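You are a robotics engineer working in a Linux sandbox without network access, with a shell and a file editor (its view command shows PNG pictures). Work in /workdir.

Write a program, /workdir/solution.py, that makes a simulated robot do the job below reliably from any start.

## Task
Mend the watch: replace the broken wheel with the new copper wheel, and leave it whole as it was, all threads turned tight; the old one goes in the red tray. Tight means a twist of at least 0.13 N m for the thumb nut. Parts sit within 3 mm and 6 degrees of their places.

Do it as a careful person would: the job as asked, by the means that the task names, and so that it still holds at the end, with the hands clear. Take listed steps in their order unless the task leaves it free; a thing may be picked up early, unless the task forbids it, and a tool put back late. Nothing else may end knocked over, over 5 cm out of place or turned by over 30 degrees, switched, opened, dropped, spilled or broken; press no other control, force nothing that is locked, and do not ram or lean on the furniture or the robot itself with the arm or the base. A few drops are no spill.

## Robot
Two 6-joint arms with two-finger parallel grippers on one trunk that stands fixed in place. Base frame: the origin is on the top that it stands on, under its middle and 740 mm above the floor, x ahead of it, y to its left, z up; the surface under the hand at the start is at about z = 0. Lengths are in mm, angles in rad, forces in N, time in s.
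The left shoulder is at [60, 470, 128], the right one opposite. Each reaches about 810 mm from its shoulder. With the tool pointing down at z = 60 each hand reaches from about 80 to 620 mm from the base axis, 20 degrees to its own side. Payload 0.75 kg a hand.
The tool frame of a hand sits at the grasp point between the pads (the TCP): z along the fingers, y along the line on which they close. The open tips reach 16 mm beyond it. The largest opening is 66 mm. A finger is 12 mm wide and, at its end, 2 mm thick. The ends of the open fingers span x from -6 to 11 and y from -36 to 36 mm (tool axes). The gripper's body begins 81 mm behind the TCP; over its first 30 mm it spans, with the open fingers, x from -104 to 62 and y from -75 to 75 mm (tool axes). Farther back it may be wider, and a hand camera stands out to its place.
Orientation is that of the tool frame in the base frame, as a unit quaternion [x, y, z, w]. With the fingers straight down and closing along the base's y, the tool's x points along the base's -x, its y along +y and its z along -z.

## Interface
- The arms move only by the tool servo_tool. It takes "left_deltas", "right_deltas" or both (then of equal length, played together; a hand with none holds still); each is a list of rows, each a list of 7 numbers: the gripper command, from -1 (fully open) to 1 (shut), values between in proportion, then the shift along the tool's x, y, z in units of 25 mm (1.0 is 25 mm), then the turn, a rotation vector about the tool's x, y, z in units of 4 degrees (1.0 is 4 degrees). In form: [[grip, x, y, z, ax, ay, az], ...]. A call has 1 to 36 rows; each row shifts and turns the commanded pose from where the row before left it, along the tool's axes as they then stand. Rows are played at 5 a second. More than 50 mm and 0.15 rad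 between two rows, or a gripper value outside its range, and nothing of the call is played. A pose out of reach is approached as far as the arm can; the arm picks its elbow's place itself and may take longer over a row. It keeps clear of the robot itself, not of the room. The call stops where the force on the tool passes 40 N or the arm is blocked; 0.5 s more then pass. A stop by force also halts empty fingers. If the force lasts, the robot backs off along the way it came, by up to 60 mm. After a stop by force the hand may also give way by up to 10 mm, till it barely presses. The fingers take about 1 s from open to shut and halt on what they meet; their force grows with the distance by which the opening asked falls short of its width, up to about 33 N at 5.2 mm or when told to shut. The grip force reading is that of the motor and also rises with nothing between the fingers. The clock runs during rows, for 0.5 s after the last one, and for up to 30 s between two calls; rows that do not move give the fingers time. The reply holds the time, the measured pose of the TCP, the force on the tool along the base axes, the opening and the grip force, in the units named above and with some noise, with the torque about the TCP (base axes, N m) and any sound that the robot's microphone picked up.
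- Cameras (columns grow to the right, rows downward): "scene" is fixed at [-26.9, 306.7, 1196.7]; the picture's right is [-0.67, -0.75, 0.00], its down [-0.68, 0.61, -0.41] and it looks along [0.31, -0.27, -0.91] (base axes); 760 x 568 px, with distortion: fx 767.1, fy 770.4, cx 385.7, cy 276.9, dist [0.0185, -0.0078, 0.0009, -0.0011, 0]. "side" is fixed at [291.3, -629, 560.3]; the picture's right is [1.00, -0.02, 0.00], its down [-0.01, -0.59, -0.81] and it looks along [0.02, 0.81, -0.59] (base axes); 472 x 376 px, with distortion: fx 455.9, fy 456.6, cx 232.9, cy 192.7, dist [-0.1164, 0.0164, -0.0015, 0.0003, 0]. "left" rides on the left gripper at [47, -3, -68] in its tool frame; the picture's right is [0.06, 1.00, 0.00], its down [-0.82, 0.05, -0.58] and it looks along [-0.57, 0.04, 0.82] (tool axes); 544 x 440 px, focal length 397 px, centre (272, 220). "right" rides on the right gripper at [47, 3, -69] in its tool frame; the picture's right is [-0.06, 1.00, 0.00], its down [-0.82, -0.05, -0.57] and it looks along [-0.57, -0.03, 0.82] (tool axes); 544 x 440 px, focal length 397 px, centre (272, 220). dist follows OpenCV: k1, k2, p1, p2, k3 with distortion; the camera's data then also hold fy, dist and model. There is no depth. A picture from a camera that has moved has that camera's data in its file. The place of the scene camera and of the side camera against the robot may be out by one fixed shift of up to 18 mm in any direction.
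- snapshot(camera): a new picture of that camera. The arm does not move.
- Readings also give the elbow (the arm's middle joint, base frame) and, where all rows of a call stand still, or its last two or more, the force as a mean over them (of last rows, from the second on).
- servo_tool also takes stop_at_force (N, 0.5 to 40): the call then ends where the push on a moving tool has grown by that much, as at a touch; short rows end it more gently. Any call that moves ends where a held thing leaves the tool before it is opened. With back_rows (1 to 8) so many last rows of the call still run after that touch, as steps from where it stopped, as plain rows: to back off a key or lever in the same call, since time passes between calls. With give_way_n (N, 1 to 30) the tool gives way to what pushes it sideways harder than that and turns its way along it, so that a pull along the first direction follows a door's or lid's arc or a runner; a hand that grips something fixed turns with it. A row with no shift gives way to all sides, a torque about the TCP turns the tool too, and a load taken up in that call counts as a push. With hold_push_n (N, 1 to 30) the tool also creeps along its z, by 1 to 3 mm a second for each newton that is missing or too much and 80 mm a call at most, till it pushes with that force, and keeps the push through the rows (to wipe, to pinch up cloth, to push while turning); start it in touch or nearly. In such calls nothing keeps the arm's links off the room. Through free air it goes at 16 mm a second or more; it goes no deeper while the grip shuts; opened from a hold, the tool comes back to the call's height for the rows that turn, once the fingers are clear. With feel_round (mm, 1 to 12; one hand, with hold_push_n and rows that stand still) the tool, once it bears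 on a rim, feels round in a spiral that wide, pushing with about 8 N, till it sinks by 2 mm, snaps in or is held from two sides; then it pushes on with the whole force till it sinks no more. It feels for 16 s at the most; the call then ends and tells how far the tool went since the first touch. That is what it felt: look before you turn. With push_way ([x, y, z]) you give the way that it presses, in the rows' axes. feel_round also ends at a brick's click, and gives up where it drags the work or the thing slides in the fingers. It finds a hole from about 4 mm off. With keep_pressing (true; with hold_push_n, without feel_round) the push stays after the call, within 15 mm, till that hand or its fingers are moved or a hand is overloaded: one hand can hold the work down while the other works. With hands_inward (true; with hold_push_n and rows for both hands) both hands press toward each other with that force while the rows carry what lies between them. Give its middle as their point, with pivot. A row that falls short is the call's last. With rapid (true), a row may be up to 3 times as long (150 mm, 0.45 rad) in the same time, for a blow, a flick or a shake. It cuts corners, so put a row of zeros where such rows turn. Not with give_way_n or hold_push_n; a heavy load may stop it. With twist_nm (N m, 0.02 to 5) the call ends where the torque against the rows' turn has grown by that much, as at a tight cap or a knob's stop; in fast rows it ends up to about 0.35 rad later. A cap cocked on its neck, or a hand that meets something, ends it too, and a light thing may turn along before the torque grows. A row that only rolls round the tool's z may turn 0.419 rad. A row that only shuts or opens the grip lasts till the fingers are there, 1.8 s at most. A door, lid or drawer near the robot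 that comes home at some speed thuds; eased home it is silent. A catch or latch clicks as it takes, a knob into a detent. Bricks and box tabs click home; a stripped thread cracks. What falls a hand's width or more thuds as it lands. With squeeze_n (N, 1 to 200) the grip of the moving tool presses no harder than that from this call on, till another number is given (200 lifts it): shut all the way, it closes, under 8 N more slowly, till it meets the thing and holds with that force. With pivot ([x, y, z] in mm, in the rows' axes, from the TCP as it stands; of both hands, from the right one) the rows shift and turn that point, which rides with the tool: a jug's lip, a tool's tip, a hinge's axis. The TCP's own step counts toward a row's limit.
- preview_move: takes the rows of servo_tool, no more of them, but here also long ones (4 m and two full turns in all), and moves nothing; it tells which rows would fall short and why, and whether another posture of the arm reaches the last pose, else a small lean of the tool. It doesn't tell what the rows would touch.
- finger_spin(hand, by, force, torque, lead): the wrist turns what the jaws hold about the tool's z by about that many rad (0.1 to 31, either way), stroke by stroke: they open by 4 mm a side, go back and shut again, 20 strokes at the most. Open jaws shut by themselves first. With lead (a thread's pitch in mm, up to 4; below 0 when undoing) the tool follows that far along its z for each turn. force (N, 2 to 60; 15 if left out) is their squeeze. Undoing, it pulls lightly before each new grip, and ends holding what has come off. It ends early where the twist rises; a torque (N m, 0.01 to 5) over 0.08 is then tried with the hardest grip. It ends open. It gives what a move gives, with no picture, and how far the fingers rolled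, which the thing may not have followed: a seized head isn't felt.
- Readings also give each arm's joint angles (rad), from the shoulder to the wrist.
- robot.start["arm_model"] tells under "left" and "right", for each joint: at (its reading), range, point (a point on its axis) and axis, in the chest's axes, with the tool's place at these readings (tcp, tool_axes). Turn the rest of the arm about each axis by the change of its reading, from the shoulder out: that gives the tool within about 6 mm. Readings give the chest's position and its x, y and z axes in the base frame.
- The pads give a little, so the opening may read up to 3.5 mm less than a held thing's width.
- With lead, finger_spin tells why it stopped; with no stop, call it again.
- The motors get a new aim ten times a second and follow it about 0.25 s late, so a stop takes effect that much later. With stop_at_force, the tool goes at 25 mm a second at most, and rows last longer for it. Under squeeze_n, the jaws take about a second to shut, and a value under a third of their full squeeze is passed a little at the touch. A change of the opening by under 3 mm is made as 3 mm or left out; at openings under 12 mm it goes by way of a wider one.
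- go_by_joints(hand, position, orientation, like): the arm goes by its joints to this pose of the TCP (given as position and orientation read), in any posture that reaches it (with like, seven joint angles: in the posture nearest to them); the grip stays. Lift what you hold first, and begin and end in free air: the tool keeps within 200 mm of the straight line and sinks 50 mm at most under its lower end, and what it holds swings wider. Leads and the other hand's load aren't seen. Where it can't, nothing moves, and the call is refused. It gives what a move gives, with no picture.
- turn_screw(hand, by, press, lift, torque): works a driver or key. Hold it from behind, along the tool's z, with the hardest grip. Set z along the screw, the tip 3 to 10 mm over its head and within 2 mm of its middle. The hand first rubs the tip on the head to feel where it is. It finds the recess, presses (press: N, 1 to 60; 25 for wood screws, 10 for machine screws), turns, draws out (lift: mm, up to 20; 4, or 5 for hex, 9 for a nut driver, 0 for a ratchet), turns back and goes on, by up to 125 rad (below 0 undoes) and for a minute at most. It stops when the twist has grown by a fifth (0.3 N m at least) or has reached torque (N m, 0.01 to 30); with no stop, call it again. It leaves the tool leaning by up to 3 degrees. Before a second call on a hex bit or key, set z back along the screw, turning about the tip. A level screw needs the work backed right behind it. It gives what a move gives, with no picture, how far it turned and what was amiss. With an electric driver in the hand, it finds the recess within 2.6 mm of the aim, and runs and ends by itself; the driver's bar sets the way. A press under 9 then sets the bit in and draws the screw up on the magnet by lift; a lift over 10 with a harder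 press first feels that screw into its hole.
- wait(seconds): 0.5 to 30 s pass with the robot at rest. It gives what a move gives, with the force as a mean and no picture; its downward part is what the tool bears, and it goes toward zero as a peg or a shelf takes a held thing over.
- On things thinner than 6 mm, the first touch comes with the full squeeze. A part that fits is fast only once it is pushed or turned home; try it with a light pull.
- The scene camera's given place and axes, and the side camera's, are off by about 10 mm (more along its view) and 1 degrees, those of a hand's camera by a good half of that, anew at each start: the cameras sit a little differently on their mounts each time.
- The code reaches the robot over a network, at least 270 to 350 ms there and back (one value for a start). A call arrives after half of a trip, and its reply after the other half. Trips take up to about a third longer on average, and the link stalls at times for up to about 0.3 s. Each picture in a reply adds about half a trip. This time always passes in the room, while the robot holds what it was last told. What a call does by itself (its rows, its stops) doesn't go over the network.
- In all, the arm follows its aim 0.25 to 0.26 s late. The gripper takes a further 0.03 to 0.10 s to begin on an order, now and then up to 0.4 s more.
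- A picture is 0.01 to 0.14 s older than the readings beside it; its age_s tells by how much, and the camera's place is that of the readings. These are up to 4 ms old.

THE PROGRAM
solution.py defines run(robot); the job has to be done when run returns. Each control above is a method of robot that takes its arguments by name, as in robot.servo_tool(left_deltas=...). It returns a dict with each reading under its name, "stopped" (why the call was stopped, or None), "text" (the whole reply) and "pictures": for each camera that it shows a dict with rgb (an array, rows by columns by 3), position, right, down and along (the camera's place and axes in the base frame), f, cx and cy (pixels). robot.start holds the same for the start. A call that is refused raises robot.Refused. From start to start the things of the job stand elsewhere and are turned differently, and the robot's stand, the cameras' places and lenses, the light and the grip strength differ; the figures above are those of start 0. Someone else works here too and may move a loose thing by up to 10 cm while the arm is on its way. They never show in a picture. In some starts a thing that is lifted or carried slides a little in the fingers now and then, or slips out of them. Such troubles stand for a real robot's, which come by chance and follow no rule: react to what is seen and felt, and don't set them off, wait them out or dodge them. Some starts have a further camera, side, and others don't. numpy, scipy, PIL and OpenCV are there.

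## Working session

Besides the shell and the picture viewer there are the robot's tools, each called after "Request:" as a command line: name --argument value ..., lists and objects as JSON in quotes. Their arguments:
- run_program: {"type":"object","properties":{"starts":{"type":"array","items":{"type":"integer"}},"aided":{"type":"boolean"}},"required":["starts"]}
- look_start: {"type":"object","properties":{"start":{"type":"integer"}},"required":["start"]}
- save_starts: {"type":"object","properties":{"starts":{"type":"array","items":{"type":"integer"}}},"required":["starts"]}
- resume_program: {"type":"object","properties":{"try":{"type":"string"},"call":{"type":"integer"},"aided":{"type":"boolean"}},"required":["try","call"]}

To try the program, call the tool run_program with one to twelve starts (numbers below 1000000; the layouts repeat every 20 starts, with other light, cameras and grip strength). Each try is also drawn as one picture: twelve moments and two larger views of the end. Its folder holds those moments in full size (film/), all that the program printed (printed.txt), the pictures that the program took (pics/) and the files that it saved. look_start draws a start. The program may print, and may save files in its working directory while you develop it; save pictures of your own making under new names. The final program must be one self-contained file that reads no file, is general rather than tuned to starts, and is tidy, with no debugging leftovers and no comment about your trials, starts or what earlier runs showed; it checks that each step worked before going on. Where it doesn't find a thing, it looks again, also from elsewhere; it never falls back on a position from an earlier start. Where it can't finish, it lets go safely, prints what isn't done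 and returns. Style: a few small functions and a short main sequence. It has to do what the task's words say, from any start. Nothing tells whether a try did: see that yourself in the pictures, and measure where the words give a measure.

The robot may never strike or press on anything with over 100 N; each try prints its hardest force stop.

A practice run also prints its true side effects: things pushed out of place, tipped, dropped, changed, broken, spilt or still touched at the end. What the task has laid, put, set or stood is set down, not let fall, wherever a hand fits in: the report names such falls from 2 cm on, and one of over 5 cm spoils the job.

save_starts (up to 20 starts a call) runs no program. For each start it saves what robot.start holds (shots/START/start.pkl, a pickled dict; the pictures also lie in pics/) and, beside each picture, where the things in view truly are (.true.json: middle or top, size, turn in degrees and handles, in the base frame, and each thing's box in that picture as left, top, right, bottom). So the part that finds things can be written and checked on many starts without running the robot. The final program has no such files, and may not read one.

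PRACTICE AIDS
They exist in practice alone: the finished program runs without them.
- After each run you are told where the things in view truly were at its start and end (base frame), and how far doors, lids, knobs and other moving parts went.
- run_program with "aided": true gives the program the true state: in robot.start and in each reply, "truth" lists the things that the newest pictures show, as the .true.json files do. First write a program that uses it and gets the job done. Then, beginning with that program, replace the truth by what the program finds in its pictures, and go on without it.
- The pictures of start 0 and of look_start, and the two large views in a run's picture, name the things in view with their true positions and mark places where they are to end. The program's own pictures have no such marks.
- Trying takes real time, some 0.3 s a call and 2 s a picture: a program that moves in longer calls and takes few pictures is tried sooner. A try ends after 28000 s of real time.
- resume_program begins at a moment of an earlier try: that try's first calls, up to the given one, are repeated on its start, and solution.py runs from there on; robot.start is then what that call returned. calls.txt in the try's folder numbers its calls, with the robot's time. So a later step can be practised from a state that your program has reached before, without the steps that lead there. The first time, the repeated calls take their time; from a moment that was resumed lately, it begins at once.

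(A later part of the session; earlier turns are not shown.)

Request:
run_program --starts '[512,513,514,515,516,517,518,519,522,524,526,529]'

```text
start 512: the program ran to its end; ended at 1651 s after 695 calls; force stops 0; side effects: none; picture: runs/029_start512/film.png
truly, at the start (base frame, mm): brass centre wheel middle [318.0, 10.0, 27.0], turned -90.0 degrees; copper wheel middle [182.0, -109.0, 9.0], turned 20.0 degrees; small steel wheel middle [298.0, -25.0, 21.0], turned 71.0 degrees; dial ring middle [318.0, 10.0, 36.0], turned -90.0 degrees; short hour hand middle [309.0, -6.0, 46.0], turned 150.0 degrees; long minute hand middle [343.0, 10.0, 56.0], turned -90.0 degrees; thumb nut middle [354.0, -52.0, 45.0], turned -90.0 degrees; thumb nut middle [354.0, 72.0, 45.0], turned -90.0 degrees; thumb nut middle [246.0, 10.0, 45.0], turned -90.0 degrees; centre cap middle [318.0, 10.0, 68.0], turned -90.0 degrees; broken wheel middle [307.0, 53.0, 21.0], turned -66.0 degrees; watch scrap top [378.0, -290.0, 4.0], turned -90.0 degrees; watch case middle [358.0, 10.0, 38.0], turned -90.0 degrees; red tray middle [378.0, -290.0, 10.0], turned -90.0 degrees; leaflet middle [616.0, 29.0, 133.0], turned -91.0 degrees; green plug middle [407.0, 468.0, 6.0], turned -90.0 degrees
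truly, at the end (base frame, mm): brass centre wheel middle [318.0, 10.0, 27.0], turned -90.0 degrees; copper wheel middle [306.0, 52.0, 21.0], turned -48.0 degrees; small steel wheel middle [298.0, -25.0, 21.0], turned 71.0 degrees; dial ring middle [318.0, 9.0, 36.0], turned -90.0 degrees; short hour hand middle [308.0, -7.0, 46.0], turned 149.0 degrees; long minute hand middle [343.0, 9.0, 56.0], turned -90.0 degrees; thumb nut middle [354.0, -53.0, 45.0], turned 147.0 degrees; thumb nut middle [354.0, 72.0, 45.0], turned 16.0 degrees; thumb nut middle [246.0, 9.0, 45.0], turned 169.0 degrees; centre cap middle [318.0, 9.0, 68.0], turned -91.0 degrees; broken wheel middle [387.0, -289.0, 13.0], turned 12.0 degrees; watch scrap top [381.0, -289.0, 4.0], turned -89.0 degrees; green lead middle [286.0, 490.0, 2.0]; green plug middle [407.0, 468.0, 6.0], turned -90.0 degrees; green plug middle [407.0, 512.0, 6.0], turned -90.0 degrees; green lead middle [286.0, 575.0, 2.0]

start 513: the program ran to its end; ended at 1699 s after 701 calls; force stops 0; side effects: none; picture: runs/029_start513/film.png
truly, at the start (base frame, mm): brass centre wheel middle [318.0, 60.0, 27.0], turned -90.0 degrees; copper wheel middle [332.0, -76.0, 9.0], turned -5.0 degrees; small steel wheel middle [298.0, 25.0, 21.0], turned 71.0 degrees; dial ring middle [318.0, 60.0, 36.0], turned -90.0 degrees; short hour hand middle [309.0, 44.0, 46.0], turned 150.0 degrees; long minute hand middle [343.0, 60.0, 56.0], turned -90.0 degrees; thumb nut middle [354.0, -2.0, 45.0], turned -90.0 degrees; thumb nut middle [354.0, 122.0, 45.0], turned -90.0 degrees; thumb nut middle [246.0, 60.0, 45.0], turned -90.0 degrees; centre cap middle [318.0, 60.0, 68.0], turned -90.0 degrees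; broken wheel middle [307.0, 103.0, 21.0], turned -66.0 degrees; watch scrap top [278.0, -206.0, 4.0], turned -70.0 degrees; red tray middle [278.0, -206.0, 10.0], turned -70.0 degrees; watch case middle [358.0, 60.0, 38.0], turned -90.0 degrees; leaflet middle [609.0, 74.0, 133.0], turned -88.0 degrees; green plug middle [407.0, 518.0, 6.0], turned -90.0 degrees
truly, at the end (base frame, mm): brass centre wheel middle [317.0, 60.0, 27.0], turned -93.0 degrees; copper wheel middle [306.0, 103.0, 21.0], turned -82.0 degrees; small steel wheel middle [296.0, 26.0, 21.0], turned 71.0 degrees; dial ring middle [316.0, 60.0, 36.0], turned -91.0 degrees; short hour hand middle [308.0, 44.0, 46.0], turned 150.0 degrees; long minute hand middle [342.0, 60.0, 56.0], turned -91.0 degrees; thumb nut middle [352.0, -2.0, 45.0], turned -103.0 degrees; thumb nut middle [354.0, 122.0, 45.0], turned 46.0 degrees; thumb nut middle [245.0, 61.0, 45.0], turned 153.0 degrees; centre cap middle [317.0, 60.0, 68.0], turned -104.0 degrees; broken wheel middle [282.0, -205.0, 13.0], turned 18.0 degrees; watch scrap top [279.0, -204.0, 4.0], turned -70.0 degrees; green lead middle [286.0, 540.0, 2.0]; green plug middle [407.0, 518.0, 6.0], turned -90.0 degrees; green plug middle [407.0, 562.0, 6.0], turned -90.0 degrees; green plug middle [407.0, 603.0, 6.0], turned -90.0 degrees

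start 514: the program ran to its end; ended at 1652 s after 701 calls; force stops 0; side effects: none; picture: runs/029_start514/film.png
truly, at the start (base frame, mm): brass centre wheel middle [318.0, 10.0, 27.0], turned -90.0 degrees; copper wheel middle [260.0, -285.0, 9.0], turned -69.0 degrees; small steel wheel middle [298.0, -25.0, 21.0], turned 71.0 degrees; dial ring middle [318.0, 10.0, 36.0], turned -90.0 degrees; short hour hand middle [309.0, -6.0, 46.0], turned 150.0 degrees; long minute hand middle [343.0, 10.0, 56.0], turned -90.0 degrees; thumb nut middle [354.0, -52.0, 45.0], turned -90.0 degrees; thumb nut middle [354.0, 72.0, 45.0], turned -90.0 degrees; thumb nut middle [246.0, 10.0, 45.0], turned -90.0 degrees; centre cap middle [318.0, 10.0, 68.0], turned -90.0 degrees; broken wheel middle [307.0, 53.0, 21.0], turned -66.0 degrees; watch scrap top [368.0, -187.0, 4.0], turned -2.0 degrees; watch case middle [358.0, 10.0, 38.0], turned -90.0 degrees; red tray middle [368.0, -187.0, 10.0], turned -2.0 degrees; leaflet middle [608.0, -30.0, 133.0], turned -89.0 degrees
truly, at the end (base frame, mm): brass centre wheel middle [318.0, 9.0, 27.0], turned -90.0 degrees; copper wheel middle [306.0, 52.0, 21.0], turned -138.0 degrees; small steel wheel middle [298.0, -26.0, 21.0], turned 71.0 degrees; dial ring middle [318.0, 9.0, 36.0], turned -90.0 degrees; short hour hand middle [309.0, -7.0, 46.0], turned 150.0 degrees; long minute hand middle [343.0, 9.0, 56.0], turned -90.0 degrees; thumb nut middle [354.0, -53.0, 45.0], turned 163.0 degrees; thumb nut middle [354.0, 71.0, 45.0], turned 31.0 degrees; thumb nut middle [246.0, 9.0, 45.0], turned 158.0 degrees; centre cap middle [318.0, 9.0, 68.0], turned -90.0 degrees; broken wheel middle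 [373.0, -185.0, 13.0], turned 11.0 degrees; watch scrap top [371.0, -185.0, 4.0], turned -2.0 degrees; green lead middle [286.0, 490.0, 2.0]; green plug middle [407.0, 468.0, 6.0], turned -90.0 degrees; green plug middle [407.0, 512.0, 6.0], turned -90.0 degrees; red tray middle [371.0, -185.0, 10.0], turned -2.0 degrees

start 515: the program ran to its end; ended at 1629 s after 689 calls; force stops 0; side effects: none; picture: runs/029_start515/film.png
truly, at the start (base frame, mm): brass centre wheel middle [318.0, 60.0, 27.0], turned -90.0 degrees; copper wheel middle [279.0, -90.0, 9.0], turned -174.0 degrees; small steel wheel middle [298.0, 25.0, 21.0], turned 71.0 degrees; dial ring middle [318.0, 60.0, 36.0], turned -90.0 degrees; short hour hand middle [309.0, 44.0, 46.0], turned 150.0 degrees; long minute hand middle [343.0, 60.0, 56.0], turned -90.0 degrees; thumb nut middle [354.0, -2.0, 45.0], turned -90.0 degrees; thumb nut middle [354.0, 122.0, 45.0], turned -90.0 degrees; thumb nut middle [246.0, 60.0, 45.0], turned -90.0 degrees; centre cap middle [318.0, 60.0, 68.0], turned -90.0 degrees; broken wheel middle [307.0, 103.0, 21.0], turned -66.0 degrees; watch scrap top [378.0, -240.0, 4.0], turned -90.0 degrees; watch case middle [358.0, 60.0, 38.0], turned -90.0 degrees; red tray middle [378.0, -240.0, 10.0], turned -90.0 degrees; leaflet middle [628.0, 91.0, 133.0], turned -88.0 degrees; green plug middle [407.0, 518.0, 6.0], turned -90.0 degrees
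truly, at the end (base frame, mm): brass centre wheel middle [317.0, 60.0, 27.0], turned -91.0 degrees; copper wheel middle [306.0, 102.0, 21.0], turned 114.0 degrees; small steel wheel middle [297.0, 25.0, 21.0], turned 71.0 degrees; dial ring middle [317.0, 59.0, 36.0], turned -91.0 degrees; short hour hand middle [308.0, 44.0, 46.0], turned 149.0 degrees; long minute hand middle [342.0, 59.0, 56.0], turned -91.0 degrees; thumb nut middle [353.0, -3.0, 45.0], turned 138.0 degrees; thumb nut middle [354.0, 122.0, 45.0], turned 30.0 degrees; thumb nut middle [245.0, 60.0, 45.0], turned 140.0 degrees; centre cap middle [317.0, 60.0, 68.0], turned -91.0 degrees; broken wheel middle [383.0, -238.0, 13.0], turned 12.0 degrees; watch scrap top [378.0, -240.0, 4.0], turned -90.0 degrees; green lead middle [286.0, 540.0, 2.0]; green plug middle [407.0, 518.0, 6.0], turned -90.0 degrees; green plug middle [407.0, 562.0, 6.0], turned -90.0 degrees; green plug middle [407.0, 603.0, 6.0], turned -90.0 degrees

start 516: the program ran to its end; ended at 1603 s after 671 calls; force stops 0; side effects: none; picture: runs/029_start516/film.png
truly, at the start (base frame, mm): brass centre wheel middle [368.0, 60.0, 27.0], turned -90.0 degrees; copper wheel middle [321.0, -231.0, 9.0], turned -120.0 degrees; small steel wheel middle [348.0, 25.0, 21.0], turned 71.0 degrees; dial ring middle [368.0, 60.0, 36.0], turned -90.0 degrees; short hour hand middle [359.0, 44.0, 46.0], turned 150.0 degrees; long minute hand middle [393.0, 60.0, 56.0], turned -90.0 degrees; thumb nut middle [404.0, -2.0, 45.0], turned -90.0 degrees; thumb nut middle [404.0, 123.0, 45.0], turned -90.0 degrees; thumb nut middle [296.0, 60.0, 45.0], turned -90.0 degrees; centre cap middle [368.0, 60.0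, 68.0], turned -90.0 degrees; broken wheel middle [357.0, 103.0, 21.0], turned -66.0 degrees; watch scrap top [389.0, -122.0, 4.0], turned -113.0 degrees; red tray middle [389.0, -122.0, 10.0], turned -113.0 degrees; watch case middle [408.0, 60.0, 38.0], turned -90.0 degrees; leaflet middle [661.0, 57.0, 133.0], turned -88.0 degrees; green lead middle [336.0, 540.0, 2.0]
truly, at the end (base frame, mm): brass centre wheel middle [368.0, 59.0, 27.0], turned -91.0 degrees; copper wheel middle [356.0, 102.0, 21.0], turned 169.0 degrees; small steel wheel middle [348.0, 25.0, 21.0], turned 71.0 degrees; dial ring middle [368.0, 60.0, 36.0], turned -90.0 degrees; short hour hand middle [358.0, 43.0, 46.0], turned 149.0 degrees; long minute hand middle [393.0, 59.0, 56.0], turned -91.0 degrees; thumb nut middle [404.0, -3.0, 45.0], turned -106.0 degrees; thumb nut middle [404.0, 122.0, 45.0], turned 30.0 degrees; thumb nut middle [296.0, 59.0, 45.0], turned 146.0 degrees; centre cap middle [368.0, 59.0, 68.0], turned -90.0 degrees; broken wheel middle [395.0, -120.0, 13.0], turned 15.0 degrees; watch scrap top [393.0, -118.0, 4.0], turned -113.0 degrees; green lead middle [336.0, 540.0, 2.0]; red tray middle [393.0, -118.0, 10.0], turned -113.0 degrees

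start 517: the program ran to its end; ended at 1742 s after 697 calls; force stops 0; side effects: none; picture: runs/029_start517/film.png
truly, at the start (base frame, mm): brass centre wheel middle [368.0, 60.0, 27.0], turned -90.0 degrees; copper wheel middle [249.0, -147.0, 9.0], turned -116.0 degrees; small steel wheel middle [348.0, 25.0, 21.0], turned 71.0 degrees; dial ring middle [368.0, 60.0, 36.0], turned -90.0 degrees; short hour hand middle [359.0, 44.0, 46.0], turned 150.0 degrees; long minute hand middle [393.0, 60.0, 56.0], turned -90.0 degrees; thumb nut middle [404.0, -2.0, 45.0], turned -90.0 degrees; thumb nut middle [404.0, 122.0, 45.0], turned -90.0 degrees; thumb nut middle [296.0, 60.0, 45.0], turned -90.0 degrees; centre cap middle [368.0, 60.0, 68.0], turned -90.0 degrees; broken wheel middle [357.0, 103.0, 21.0], turned -66.0 degrees; watch scrap top [422.0, -115.0, 4.0], turned 65.0 degrees; red tray middle [422.0, -115.0, 10.0], turned 65.0 degrees; watch case middle [408.0, 60.0, 38.0], turned -90.0 degrees; leaflet middle [663.0, 109.0, 133.0], turned -91.0 degrees
truly, at the end (base frame, mm): brass centre wheel middle [367.0, 59.0, 27.0], turned -91.0 degrees; copper wheel middle [356.0, 102.0, 21.0], turned 168.0 degrees; small steel wheel middle [347.0, 25.0, 21.0], turned 71.0 degrees; dial ring middle [367.0, 59.0, 36.0], turned -91.0 degrees; short hour hand middle [358.0, 44.0, 46.0], turned 149.0 degrees; long minute hand middle [392.0, 59.0, 56.0], turned -91.0 degrees; thumb nut middle [403.0, -3.0, 45.0], turned -94.0 degrees; thumb nut middle [403.0, 122.0, 45.0], turned 17.0 degrees; thumb nut middle [295.0, 60.0, 45.0], turned 124.0 degrees; centre cap middle [367.0, 60.0, 68.0], turned -90.0 degrees; broken wheel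 middle [426.0, -114.0, 13.0], turned 12.0 degrees; watch scrap top [423.0, -114.0, 4.0], turned 65.0 degrees; green lead middle [336.0, 540.0, 2.0]; green plug middle [457.0, 518.0, 6.0], turned -90.0 degrees; green plug middle [457.0, 562.0, 6.0], turned -90.0 degrees; green lead middle [336.0, 625.0, 2.0]

start 518: the program ran to its end; ended at 1725 s after 704 calls; force stops 0; side effects: none; picture: runs/029_start518/film.png
truly, at the start (base frame, mm): brass centre wheel middle [368.0, 60.0, 27.0], turned -90.0 degrees; copper wheel middle [183.0, 30.0, 9.0], turned -143.0 degrees; small steel wheel middle [348.0, 25.0, 21.0], turned 71.0 degrees; dial ring middle [368.0, 60.0, 36.0], turned -90.0 degrees; short hour hand middle [359.0, 44.0, 46.0], turned 150.0 degrees; long minute hand middle [393.0, 60.0, 56.0], turned -90.0 degrees; thumb nut middle [404.0, -2.0, 45.0], turned -90.0 degrees; thumb nut middle [404.0, 122.0, 45.0], turned -90.0 degrees; thumb nut middle [296.0, 60.0, 45.0], turned -90.0 degrees; centre cap middle [368.0, 60.0, 68.0], turned -90.0 degrees; broken wheel middle [357.0, 103.0, 21.0], turned -66.0 degrees; watch scrap top [374.0, -155.0, 4.0], turned 58.0 degrees; red tray middle [374.0, -155.0, 10.0], turned 58.0 degrees; watch case middle [408.0, 60.0, 38.0], turned -90.0 degrees
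truly, at the end (base frame, mm): brass centre wheel middle [367.0, 59.0, 27.0], turned -90.0 degrees; copper wheel middle [356.0, 102.0, 21.0], turned 131.0 degrees; small steel wheel middle [347.0, 25.0, 21.0], turned 71.0 degrees; dial ring middle [367.0, 59.0, 36.0], turned -91.0 degrees; short hour hand middle [358.0, 44.0, 46.0], turned 150.0 degrees; long minute hand middle [392.0, 59.0, 56.0], turned -91.0 degrees; thumb nut middle [403.0, -3.0, 45.0], turned -138.0 degrees; thumb nut middle [403.0, 122.0, 45.0], turned 32.0 degrees; thumb nut middle [295.0, 60.0, 45.0], turned 150.0 degrees; centre cap middle [367.0, 60.0, 68.0], turned -91.0 degrees; broken wheel middle [377.0, -154.0, 13.0], turned 13.0 degrees; watch scrap top [375.0, -154.0, 4.0], turned 58.0 degrees; red tray middle [375.0, -154.0, 10.0], turned 58.0 degrees

start 519: the program ran to its end; ended at 1658 s after 684 calls; force stops 0; side effects: none; picture: runs/029_start519/film.png
truly, at the start (base frame, mm): brass centre wheel middle [368.0, 60.0, 27.0], turned -90.0 degrees; copper wheel middle [224.0, -6.0, 9.0], turned 107.0 degrees; small steel wheel middle [348.0, 25.0, 21.0], turned 71.0 degrees; dial ring middle [368.0, 60.0, 36.0], turned -90.0 degrees; short hour hand middle [359.0, 44.0, 46.0], turned 150.0 degrees; long minute hand middle [393.0, 60.0, 56.0], turned -90.0 degrees; thumb nut middle [404.0, -2.0, 45.0], turned -90.0 degrees; thumb nut middle [404.0, 123.0, 45.0], turned -90.0 degrees; thumb nut middle [296.0, 60.0, 45.0], turned -90.0 degrees; centre cap middle [368.0, 60.0, 68.0], turned -90.0 degrees; broken wheel middle [357.0, 103.0, 21.0], turned -66.0 degrees; watch scrap top [347.0, -146.0, 4.0], turned 23.0 degrees; red tray middle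 [347.0, -146.0, 10.0], turned 23.0 degrees; watch case middle [408.0, 60.0, 38.0], turned -90.0 degrees; leaflet middle [659.0, 98.0, 133.0], turned -89.0 degrees
truly, at the end (base frame, mm): brass centre wheel middle [368.0, 59.0, 27.0], turned -92.0 degrees; copper wheel middle [356.0, 102.0, 21.0], turned 44.0 degrees; small steel wheel middle [347.0, 25.0, 21.0], turned 71.0 degrees; dial ring middle [368.0, 59.0, 36.0], turned -90.0 degrees; short hour hand middle [358.0, 44.0, 46.0], turned 150.0 degrees; long minute hand middle [393.0, 59.0, 56.0], turned -90.0 degrees; thumb nut middle [404.0, -3.0, 45.0], turned -108.0 degrees; thumb nut middle [404.0, 122.0, 45.0], turned 14.0 degrees; thumb nut middle [296.0, 60.0, 45.0], turned 129.0 degrees; centre cap middle [368.0, 60.0, 68.0], turned -89.0 degrees; broken wheel middle [353.0, -144.0, 13.0], turned 17.0 degrees; watch scrap top [349.0, -144.0, 4.0], turned 23.0 degrees; green lead middle [336.0, 540.0, 2.0]; green plug middle [457.0, 518.0, 6.0], turned -90.0 degrees; green lead middle [336.0, 625.0, 2.0]; green plug middle [457.0, 562.0, 6.0], turned -90.0 degrees

start 522: the program ran to its end; ended at 1819 s after 757 calls; force stops 0; side effects: none; picture: runs/029_start522/film.png
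truly, at the start (base frame, mm): brass centre wheel middle [368.0, 10.0, 27.0], turned -90.0 degrees; copper wheel middle [278.0, -196.0, 9.0], turned 112.0 degrees; small steel wheel middle [348.0, -25.0, 21.0], turned 71.0 degrees; dial ring middle [368.0, 10.0, 36.0], turned -90.0 degrees; short hour hand middle [359.0, -6.0, 46.0], turned 150.0 degrees; long minute hand middle [393.0, 10.0, 56.0], turned -90.0 degrees; thumb nut middle [404.0, -52.0, 45.0], turned -90.0 degrees; thumb nut middle [404.0, 72.0, 45.0], turned -90.0 degrees; thumb nut middle [296.0, 10.0, 45.0], turned -90.0 degrees; centre cap middle [368.0, 10.0, 68.0], turned -90.0 degrees; broken wheel middle [357.0, 53.0, 21.0], turned -66.0 degrees; watch scrap top [437.0, -167.0, 4.0], turned 30.0 degrees; watch case middle [408.0, 10.0, 38.0], turned -90.0 degrees; red tray middle [437.0, -167.0, 10.0], turned 30.0 degrees; leaflet middle [656.0, -17.0, 133.0], turned -90.0 degrees; green plug middle [457.0, 468.0, 6.0], turned -90.0 degrees
truly, at the end (base frame, mm): brass centre wheel middle [367.0, 10.0, 27.0], turned -90.0 degrees; copper wheel middle [356.0, 52.0, 21.0], turned 41.0 degrees; small steel wheel middle [347.0, -25.0, 21.0], turned 71.0 degrees; dial ring middle [367.0, 9.0, 36.0], turned -90.0 degrees; short hour hand middle [359.0, -6.0, 46.0], turned 152.0 degrees; long minute hand middle [392.0, 10.0, 56.0], turned -90.0 degrees; thumb nut middle [403.0, -53.0, 45.0], turned 154.0 degrees; thumb nut middle [403.0, 72.0, 45.0], turned 30.0 degrees; thumb nut middle [295.0, 10.0, 45.0], turned 144.0 degrees; centre cap middle [367.0, 10.0, 68.0], turned -91.0 degrees; broken wheel middle [448.0, -164.0, 13.0], turned 9.0 degrees; watch scrap top [445.0, -161.0, 4.0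], turned 31.0 degrees; green lead middle [336.0, 490.0, 2.0]; green plug middle [457.0, 468.0, 6.0], turned -90.0 degrees; blue lead middle [336.0, 660.0, 2.0]; red tray middle [445.0, -161.0, 10.0], turned 31.0 degrees
Trouble: something is in the way of the broken wheel

start 524: the program ran to its end; ended at 1655 s after 683 calls; force stops 0; side effects: none; picture: runs/029_start524/film.png
truly, at the start (base frame, mm): brass centre wheel middle [368.0, 60.0, 27.0], turned -90.0 degrees; copper wheel middle [270.0, -157.0, 9.0], turned -91.0 degrees; small steel wheel middle [348.0, 25.0, 21.0], turned 71.0 degrees; dial ring middle [368.0, 60.0, 36.0], turned -90.0 degrees; short hour hand middle [359.0, 44.0, 46.0], turned 150.0 degrees; long minute hand middle [393.0, 60.0, 56.0], turned -90.0 degrees; thumb nut middle [404.0, -2.0, 45.0], turned -90.0 degrees; thumb nut middle [404.0, 122.0, 45.0], turned -90.0 degrees; thumb nut middle [296.0, 60.0, 45.0], turned -90.0 degrees; centre cap middle [368.0, 60.0, 68.0], turned -90.0 degrees; broken wheel middle [357.0, 103.0, 21.0], turned -66.0 degrees; watch scrap top [404.0, -121.0, 4.0], turned 68.0 degrees; watch case middle [408.0, 60.0, 38.0], turned -90.0 degrees; red tray middle [404.0, -121.0, 10.0], turned 68.0 degrees; leaflet middle [670.0, 55.0, 133.0], turned -93.0 degrees
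truly, at the end (base frame, mm): brass centre wheel middle [367.0, 60.0, 27.0], turned -90.0 degrees; copper wheel middle [356.0, 102.0, 21.0], turned -174.0 degrees; small steel wheel middle [347.0, 25.0, 21.0], turned 71.0 degrees; dial ring middle [367.0, 59.0, 36.0], turned -91.0 degrees; short hour hand middle [358.0, 44.0, 46.0], turned 149.0 degrees; long minute hand middle [392.0, 59.0, 56.0], turned -91.0 degrees; thumb nut middle [403.0, -3.0, 45.0], turned -21.0 degrees; thumb nut middle [404.0, 122.0, 45.0], turned 29.0 degrees; thumb nut middle [295.0, 60.0, 45.0], turned 156.0 degrees; centre cap middle [367.0, 60.0, 68.0], turned -91.0 degrees; broken wheel middle [408.0, -120.0, 13.0], turned 9.0 degrees; watch scrap top [406.0, -119.0, 4.0], turned 69.0 degrees; green lead middle [336.0, 540.0, 2.0]; green plug middle [457.0, 518.0, 6.0], turned -90.0 degrees; green lead middle [336.0, 625.0, 2.0]; green plug middle [457.0, 562.0, 6.0], turned -90.0 degrees

start 526: the program ran to its end; ended at 1759 s after 742 calls; force stops 0; side effects: none; picture: runs/029_start526/film.png
truly, at the start (base frame, mm): brass centre wheel middle [368.0, 60.0, 27.0], turned -90.0 degrees; copper wheel middle [331.0, -104.0, 9.0], turned -159.0 degrees; small steel wheel middle [348.0, 25.0, 21.0], turned 71.0 degrees; dial ring middle [368.0, 60.0, 36.0], turned -90.0 degrees; short hour hand middle [359.0, 44.0, 46.0], turned 150.0 degrees; long minute hand middle [393.0, 60.0, 56.0], turned -90.0 degrees; thumb nut middle [404.0, -2.0, 45.0], turned -90.0 degrees; thumb nut middle [404.0, 123.0, 45.0], turned -90.0 degrees; thumb nut middle [296.0, 60.0, 45.0], turned -90.0 degrees; centre cap middle [368.0, 60.0, 68.0], turned -90.0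 degrees; broken wheel middle [357.0, 103.0, 21.0], turned -66.0 degrees; watch scrap top [455.0, -103.0, 4.0], turned 171.0 degrees; watch case middle [408.0, 60.0, 38.0], turned -90.0 degrees; red tray middle [455.0, -103.0, 10.0], turned 171.0 degrees; leaflet middle [654.0, 1.0, 133.0], turned -89.0 degrees; green plug middle [457.0, 518.0, 6.0], turned -90.0 degrees
truly, at the end (base frame, mm): brass centre wheel middle [368.0, 61.0, 27.0], turned -91.0 degrees; copper wheel middle [357.0, 104.0, 21.0], turned 131.0 degrees; small steel wheel middle [347.0, 27.0, 21.0], turned 70.0 degrees; dial ring middle [368.0, 61.0, 36.0], turned -91.0 degrees; short hour hand middle [358.0, 45.0, 46.0], turned 148.0 degrees; long minute hand middle [393.0, 60.0, 56.0], turned -92.0 degrees; thumb nut middle [403.0, -2.0, 45.0], turned -122.0 degrees; thumb nut middle [405.0, 123.0, 45.0], turned 20.0 degrees; thumb nut middle [296.0, 62.0, 45.0], turned 148.0 degrees; centre cap middle [368.0, 61.0, 68.0], turned -90.0 degrees; broken wheel middle [459.0, -102.0, 13.0], turned 9.0 degrees; watch scrap top [455.0, -102.0, 4.0], turned 171.0 degrees; green lead middle [336.0, 540.0, 2.0]; green plug middle [457.0, 518.0, 6.0], turned -90.0 degrees; green lead middle [336.0, 625.0, 2.0]; green plug middle [457.0, 562.0, 6.0], turned -90.0 degrees

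start 529: the program ran to its end; ended at 1602 s after 662 calls; force stops 0; side effects: none; picture: runs/029_start529/film.png
truly, at the start (base frame, mm): brass centre wheel middle [318.0, -40.0, 27.0], turned -90.0 degrees; copper wheel middle [167.0, -148.0, 9.0], turned -21.0 degrees; small steel wheel middle [298.0, -75.0, 21.0], turned 71.0 degrees; dial ring middle [318.0, -40.0, 36.0], turned -90.0 degrees; short hour hand middle [309.0, -56.0, 46.0], turned 150.0 degrees; long minute hand middle [343.0, -40.0, 56.0], turned -90.0 degrees; thumb nut middle [354.0, -102.0, 45.0], turned -90.0 degrees; thumb nut middle [354.0, 22.0, 45.0], turned -90.0 degrees; thumb nut middle [246.0, -40.0, 45.0], turned -90.0 degrees; centre cap middle [318.0, -40.0, 68.0], turned -90.0 degrees; broken wheel middle [307.0, 3.0, 21.0], turned -66.0 degrees; watch scrap top [322.0, -250.0, 4.0], turned 95.0 degrees; watch case middle [358.0, -40.0, 38.0], turned -90.0 degrees; red tray middle [322.0, -250.0, 10.0], turned 95.0 degrees; leaflet middle [611.0, -72.0, 133.0], turned -93.0 degrees; green plug middle [407.0, 418.0, 6.0], turned -90.0 degrees
truly, at the end (base frame, mm): brass centre wheel middle [318.0, -41.0, 27.0], turned -89.0 degrees; copper wheel middle [306.0, 1.0, 21.0], turned -101.0 degrees; small steel wheel middle [298.0, -76.0, 21.0], turned 72.0 degrees; dial ring middle [318.0, -42.0, 36.0], turned -90.0 degrees; short hour hand middle [309.0, -57.0, 46.0], turned 151.0 degrees; long minute hand middle [343.0, -41.0, 56.0], turned -90.0 degrees; thumb nut middle [355.0, -103.0, 45.0], turned 175.0 degrees; thumb nut middle [353.0, 22.0, 45.0], turned 41.0 degrees; thumb nut middle [246.0, -42.0, 45.0], turned 34.0 degrees;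 centre cap middle [318.0, -41.0, 68.0], turned -90.0 degrees; broken wheel middle [328.0, -249.0, 13.0], turned 10.0 degrees; watch scrap top [323.0, -249.0, 4.0], turned 95.0 degrees; green lead middle [286.0, 440.0, 2.0]; green plug middle [407.0, 462.0, 6.0], turned -90.0 degrees; green plug middle [407.0, 503.0, 6.0], turned -90.0 degrees; green plug middle [407.0, 418.0, 6.0], turned -90.0 degrees
```

```bash
cd /workdir; wc -l solution.py; python3 -m py_compile solution.py && echo compiles; grep -nE "open\(|pickle|truth|imwrite|\.save\(" solution.py | head; ls runs | tail -14; cat runs/029_start522/printed.txt | tail -40
```

```text
1328 solution.py
compiles
028_start419
028_start424
029_start512
029_start513
029_start514
029_start515
029_start516
029_start517
029_start518
029_start519
029_start522
029_start524
029_start526
029_start529
Trouble: something is in the way of the broken wheel
```

View /workdir/runs/029_start522/film.png

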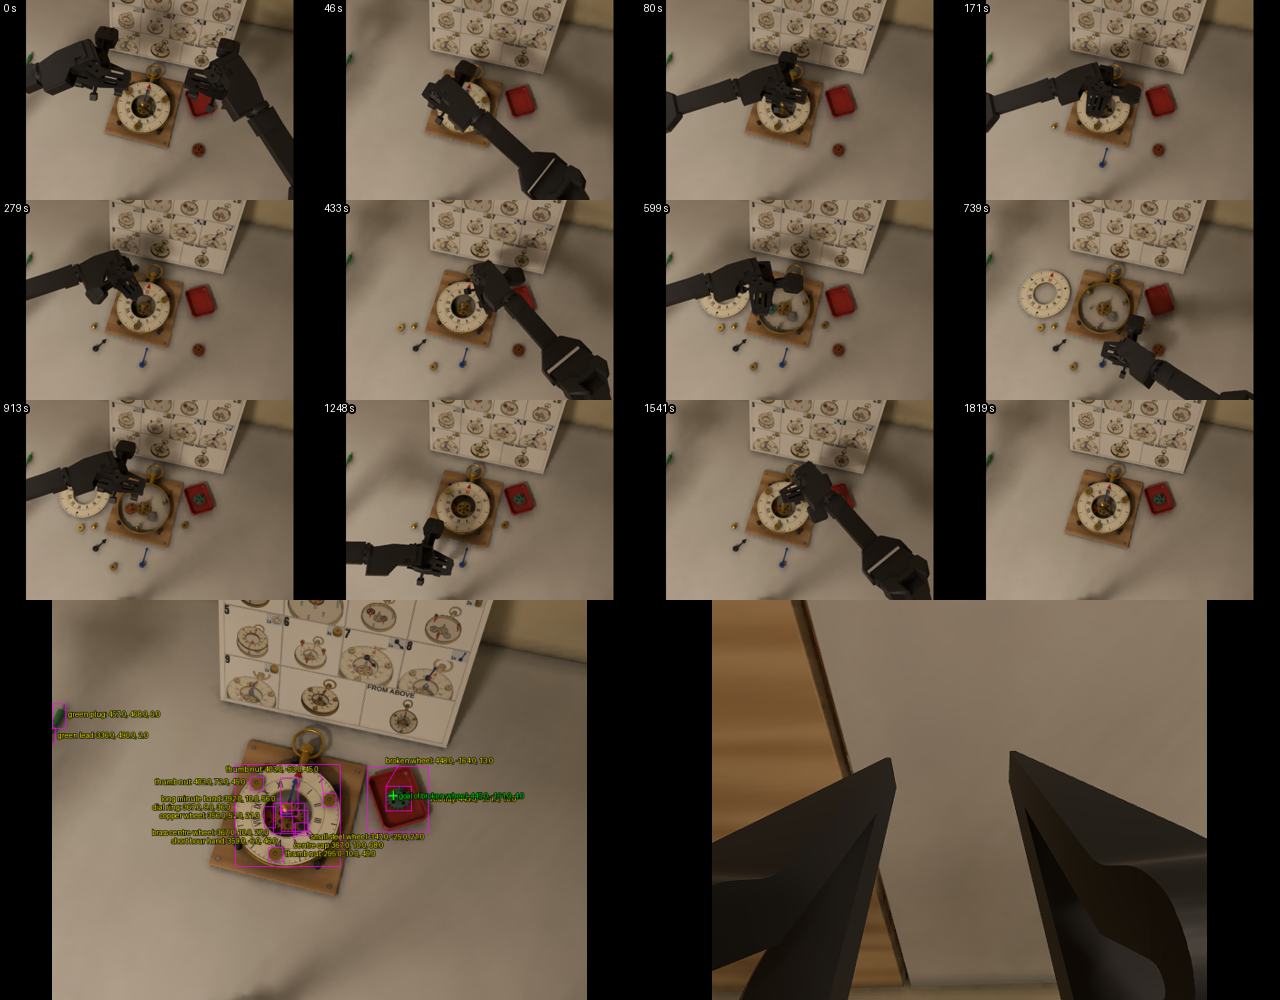

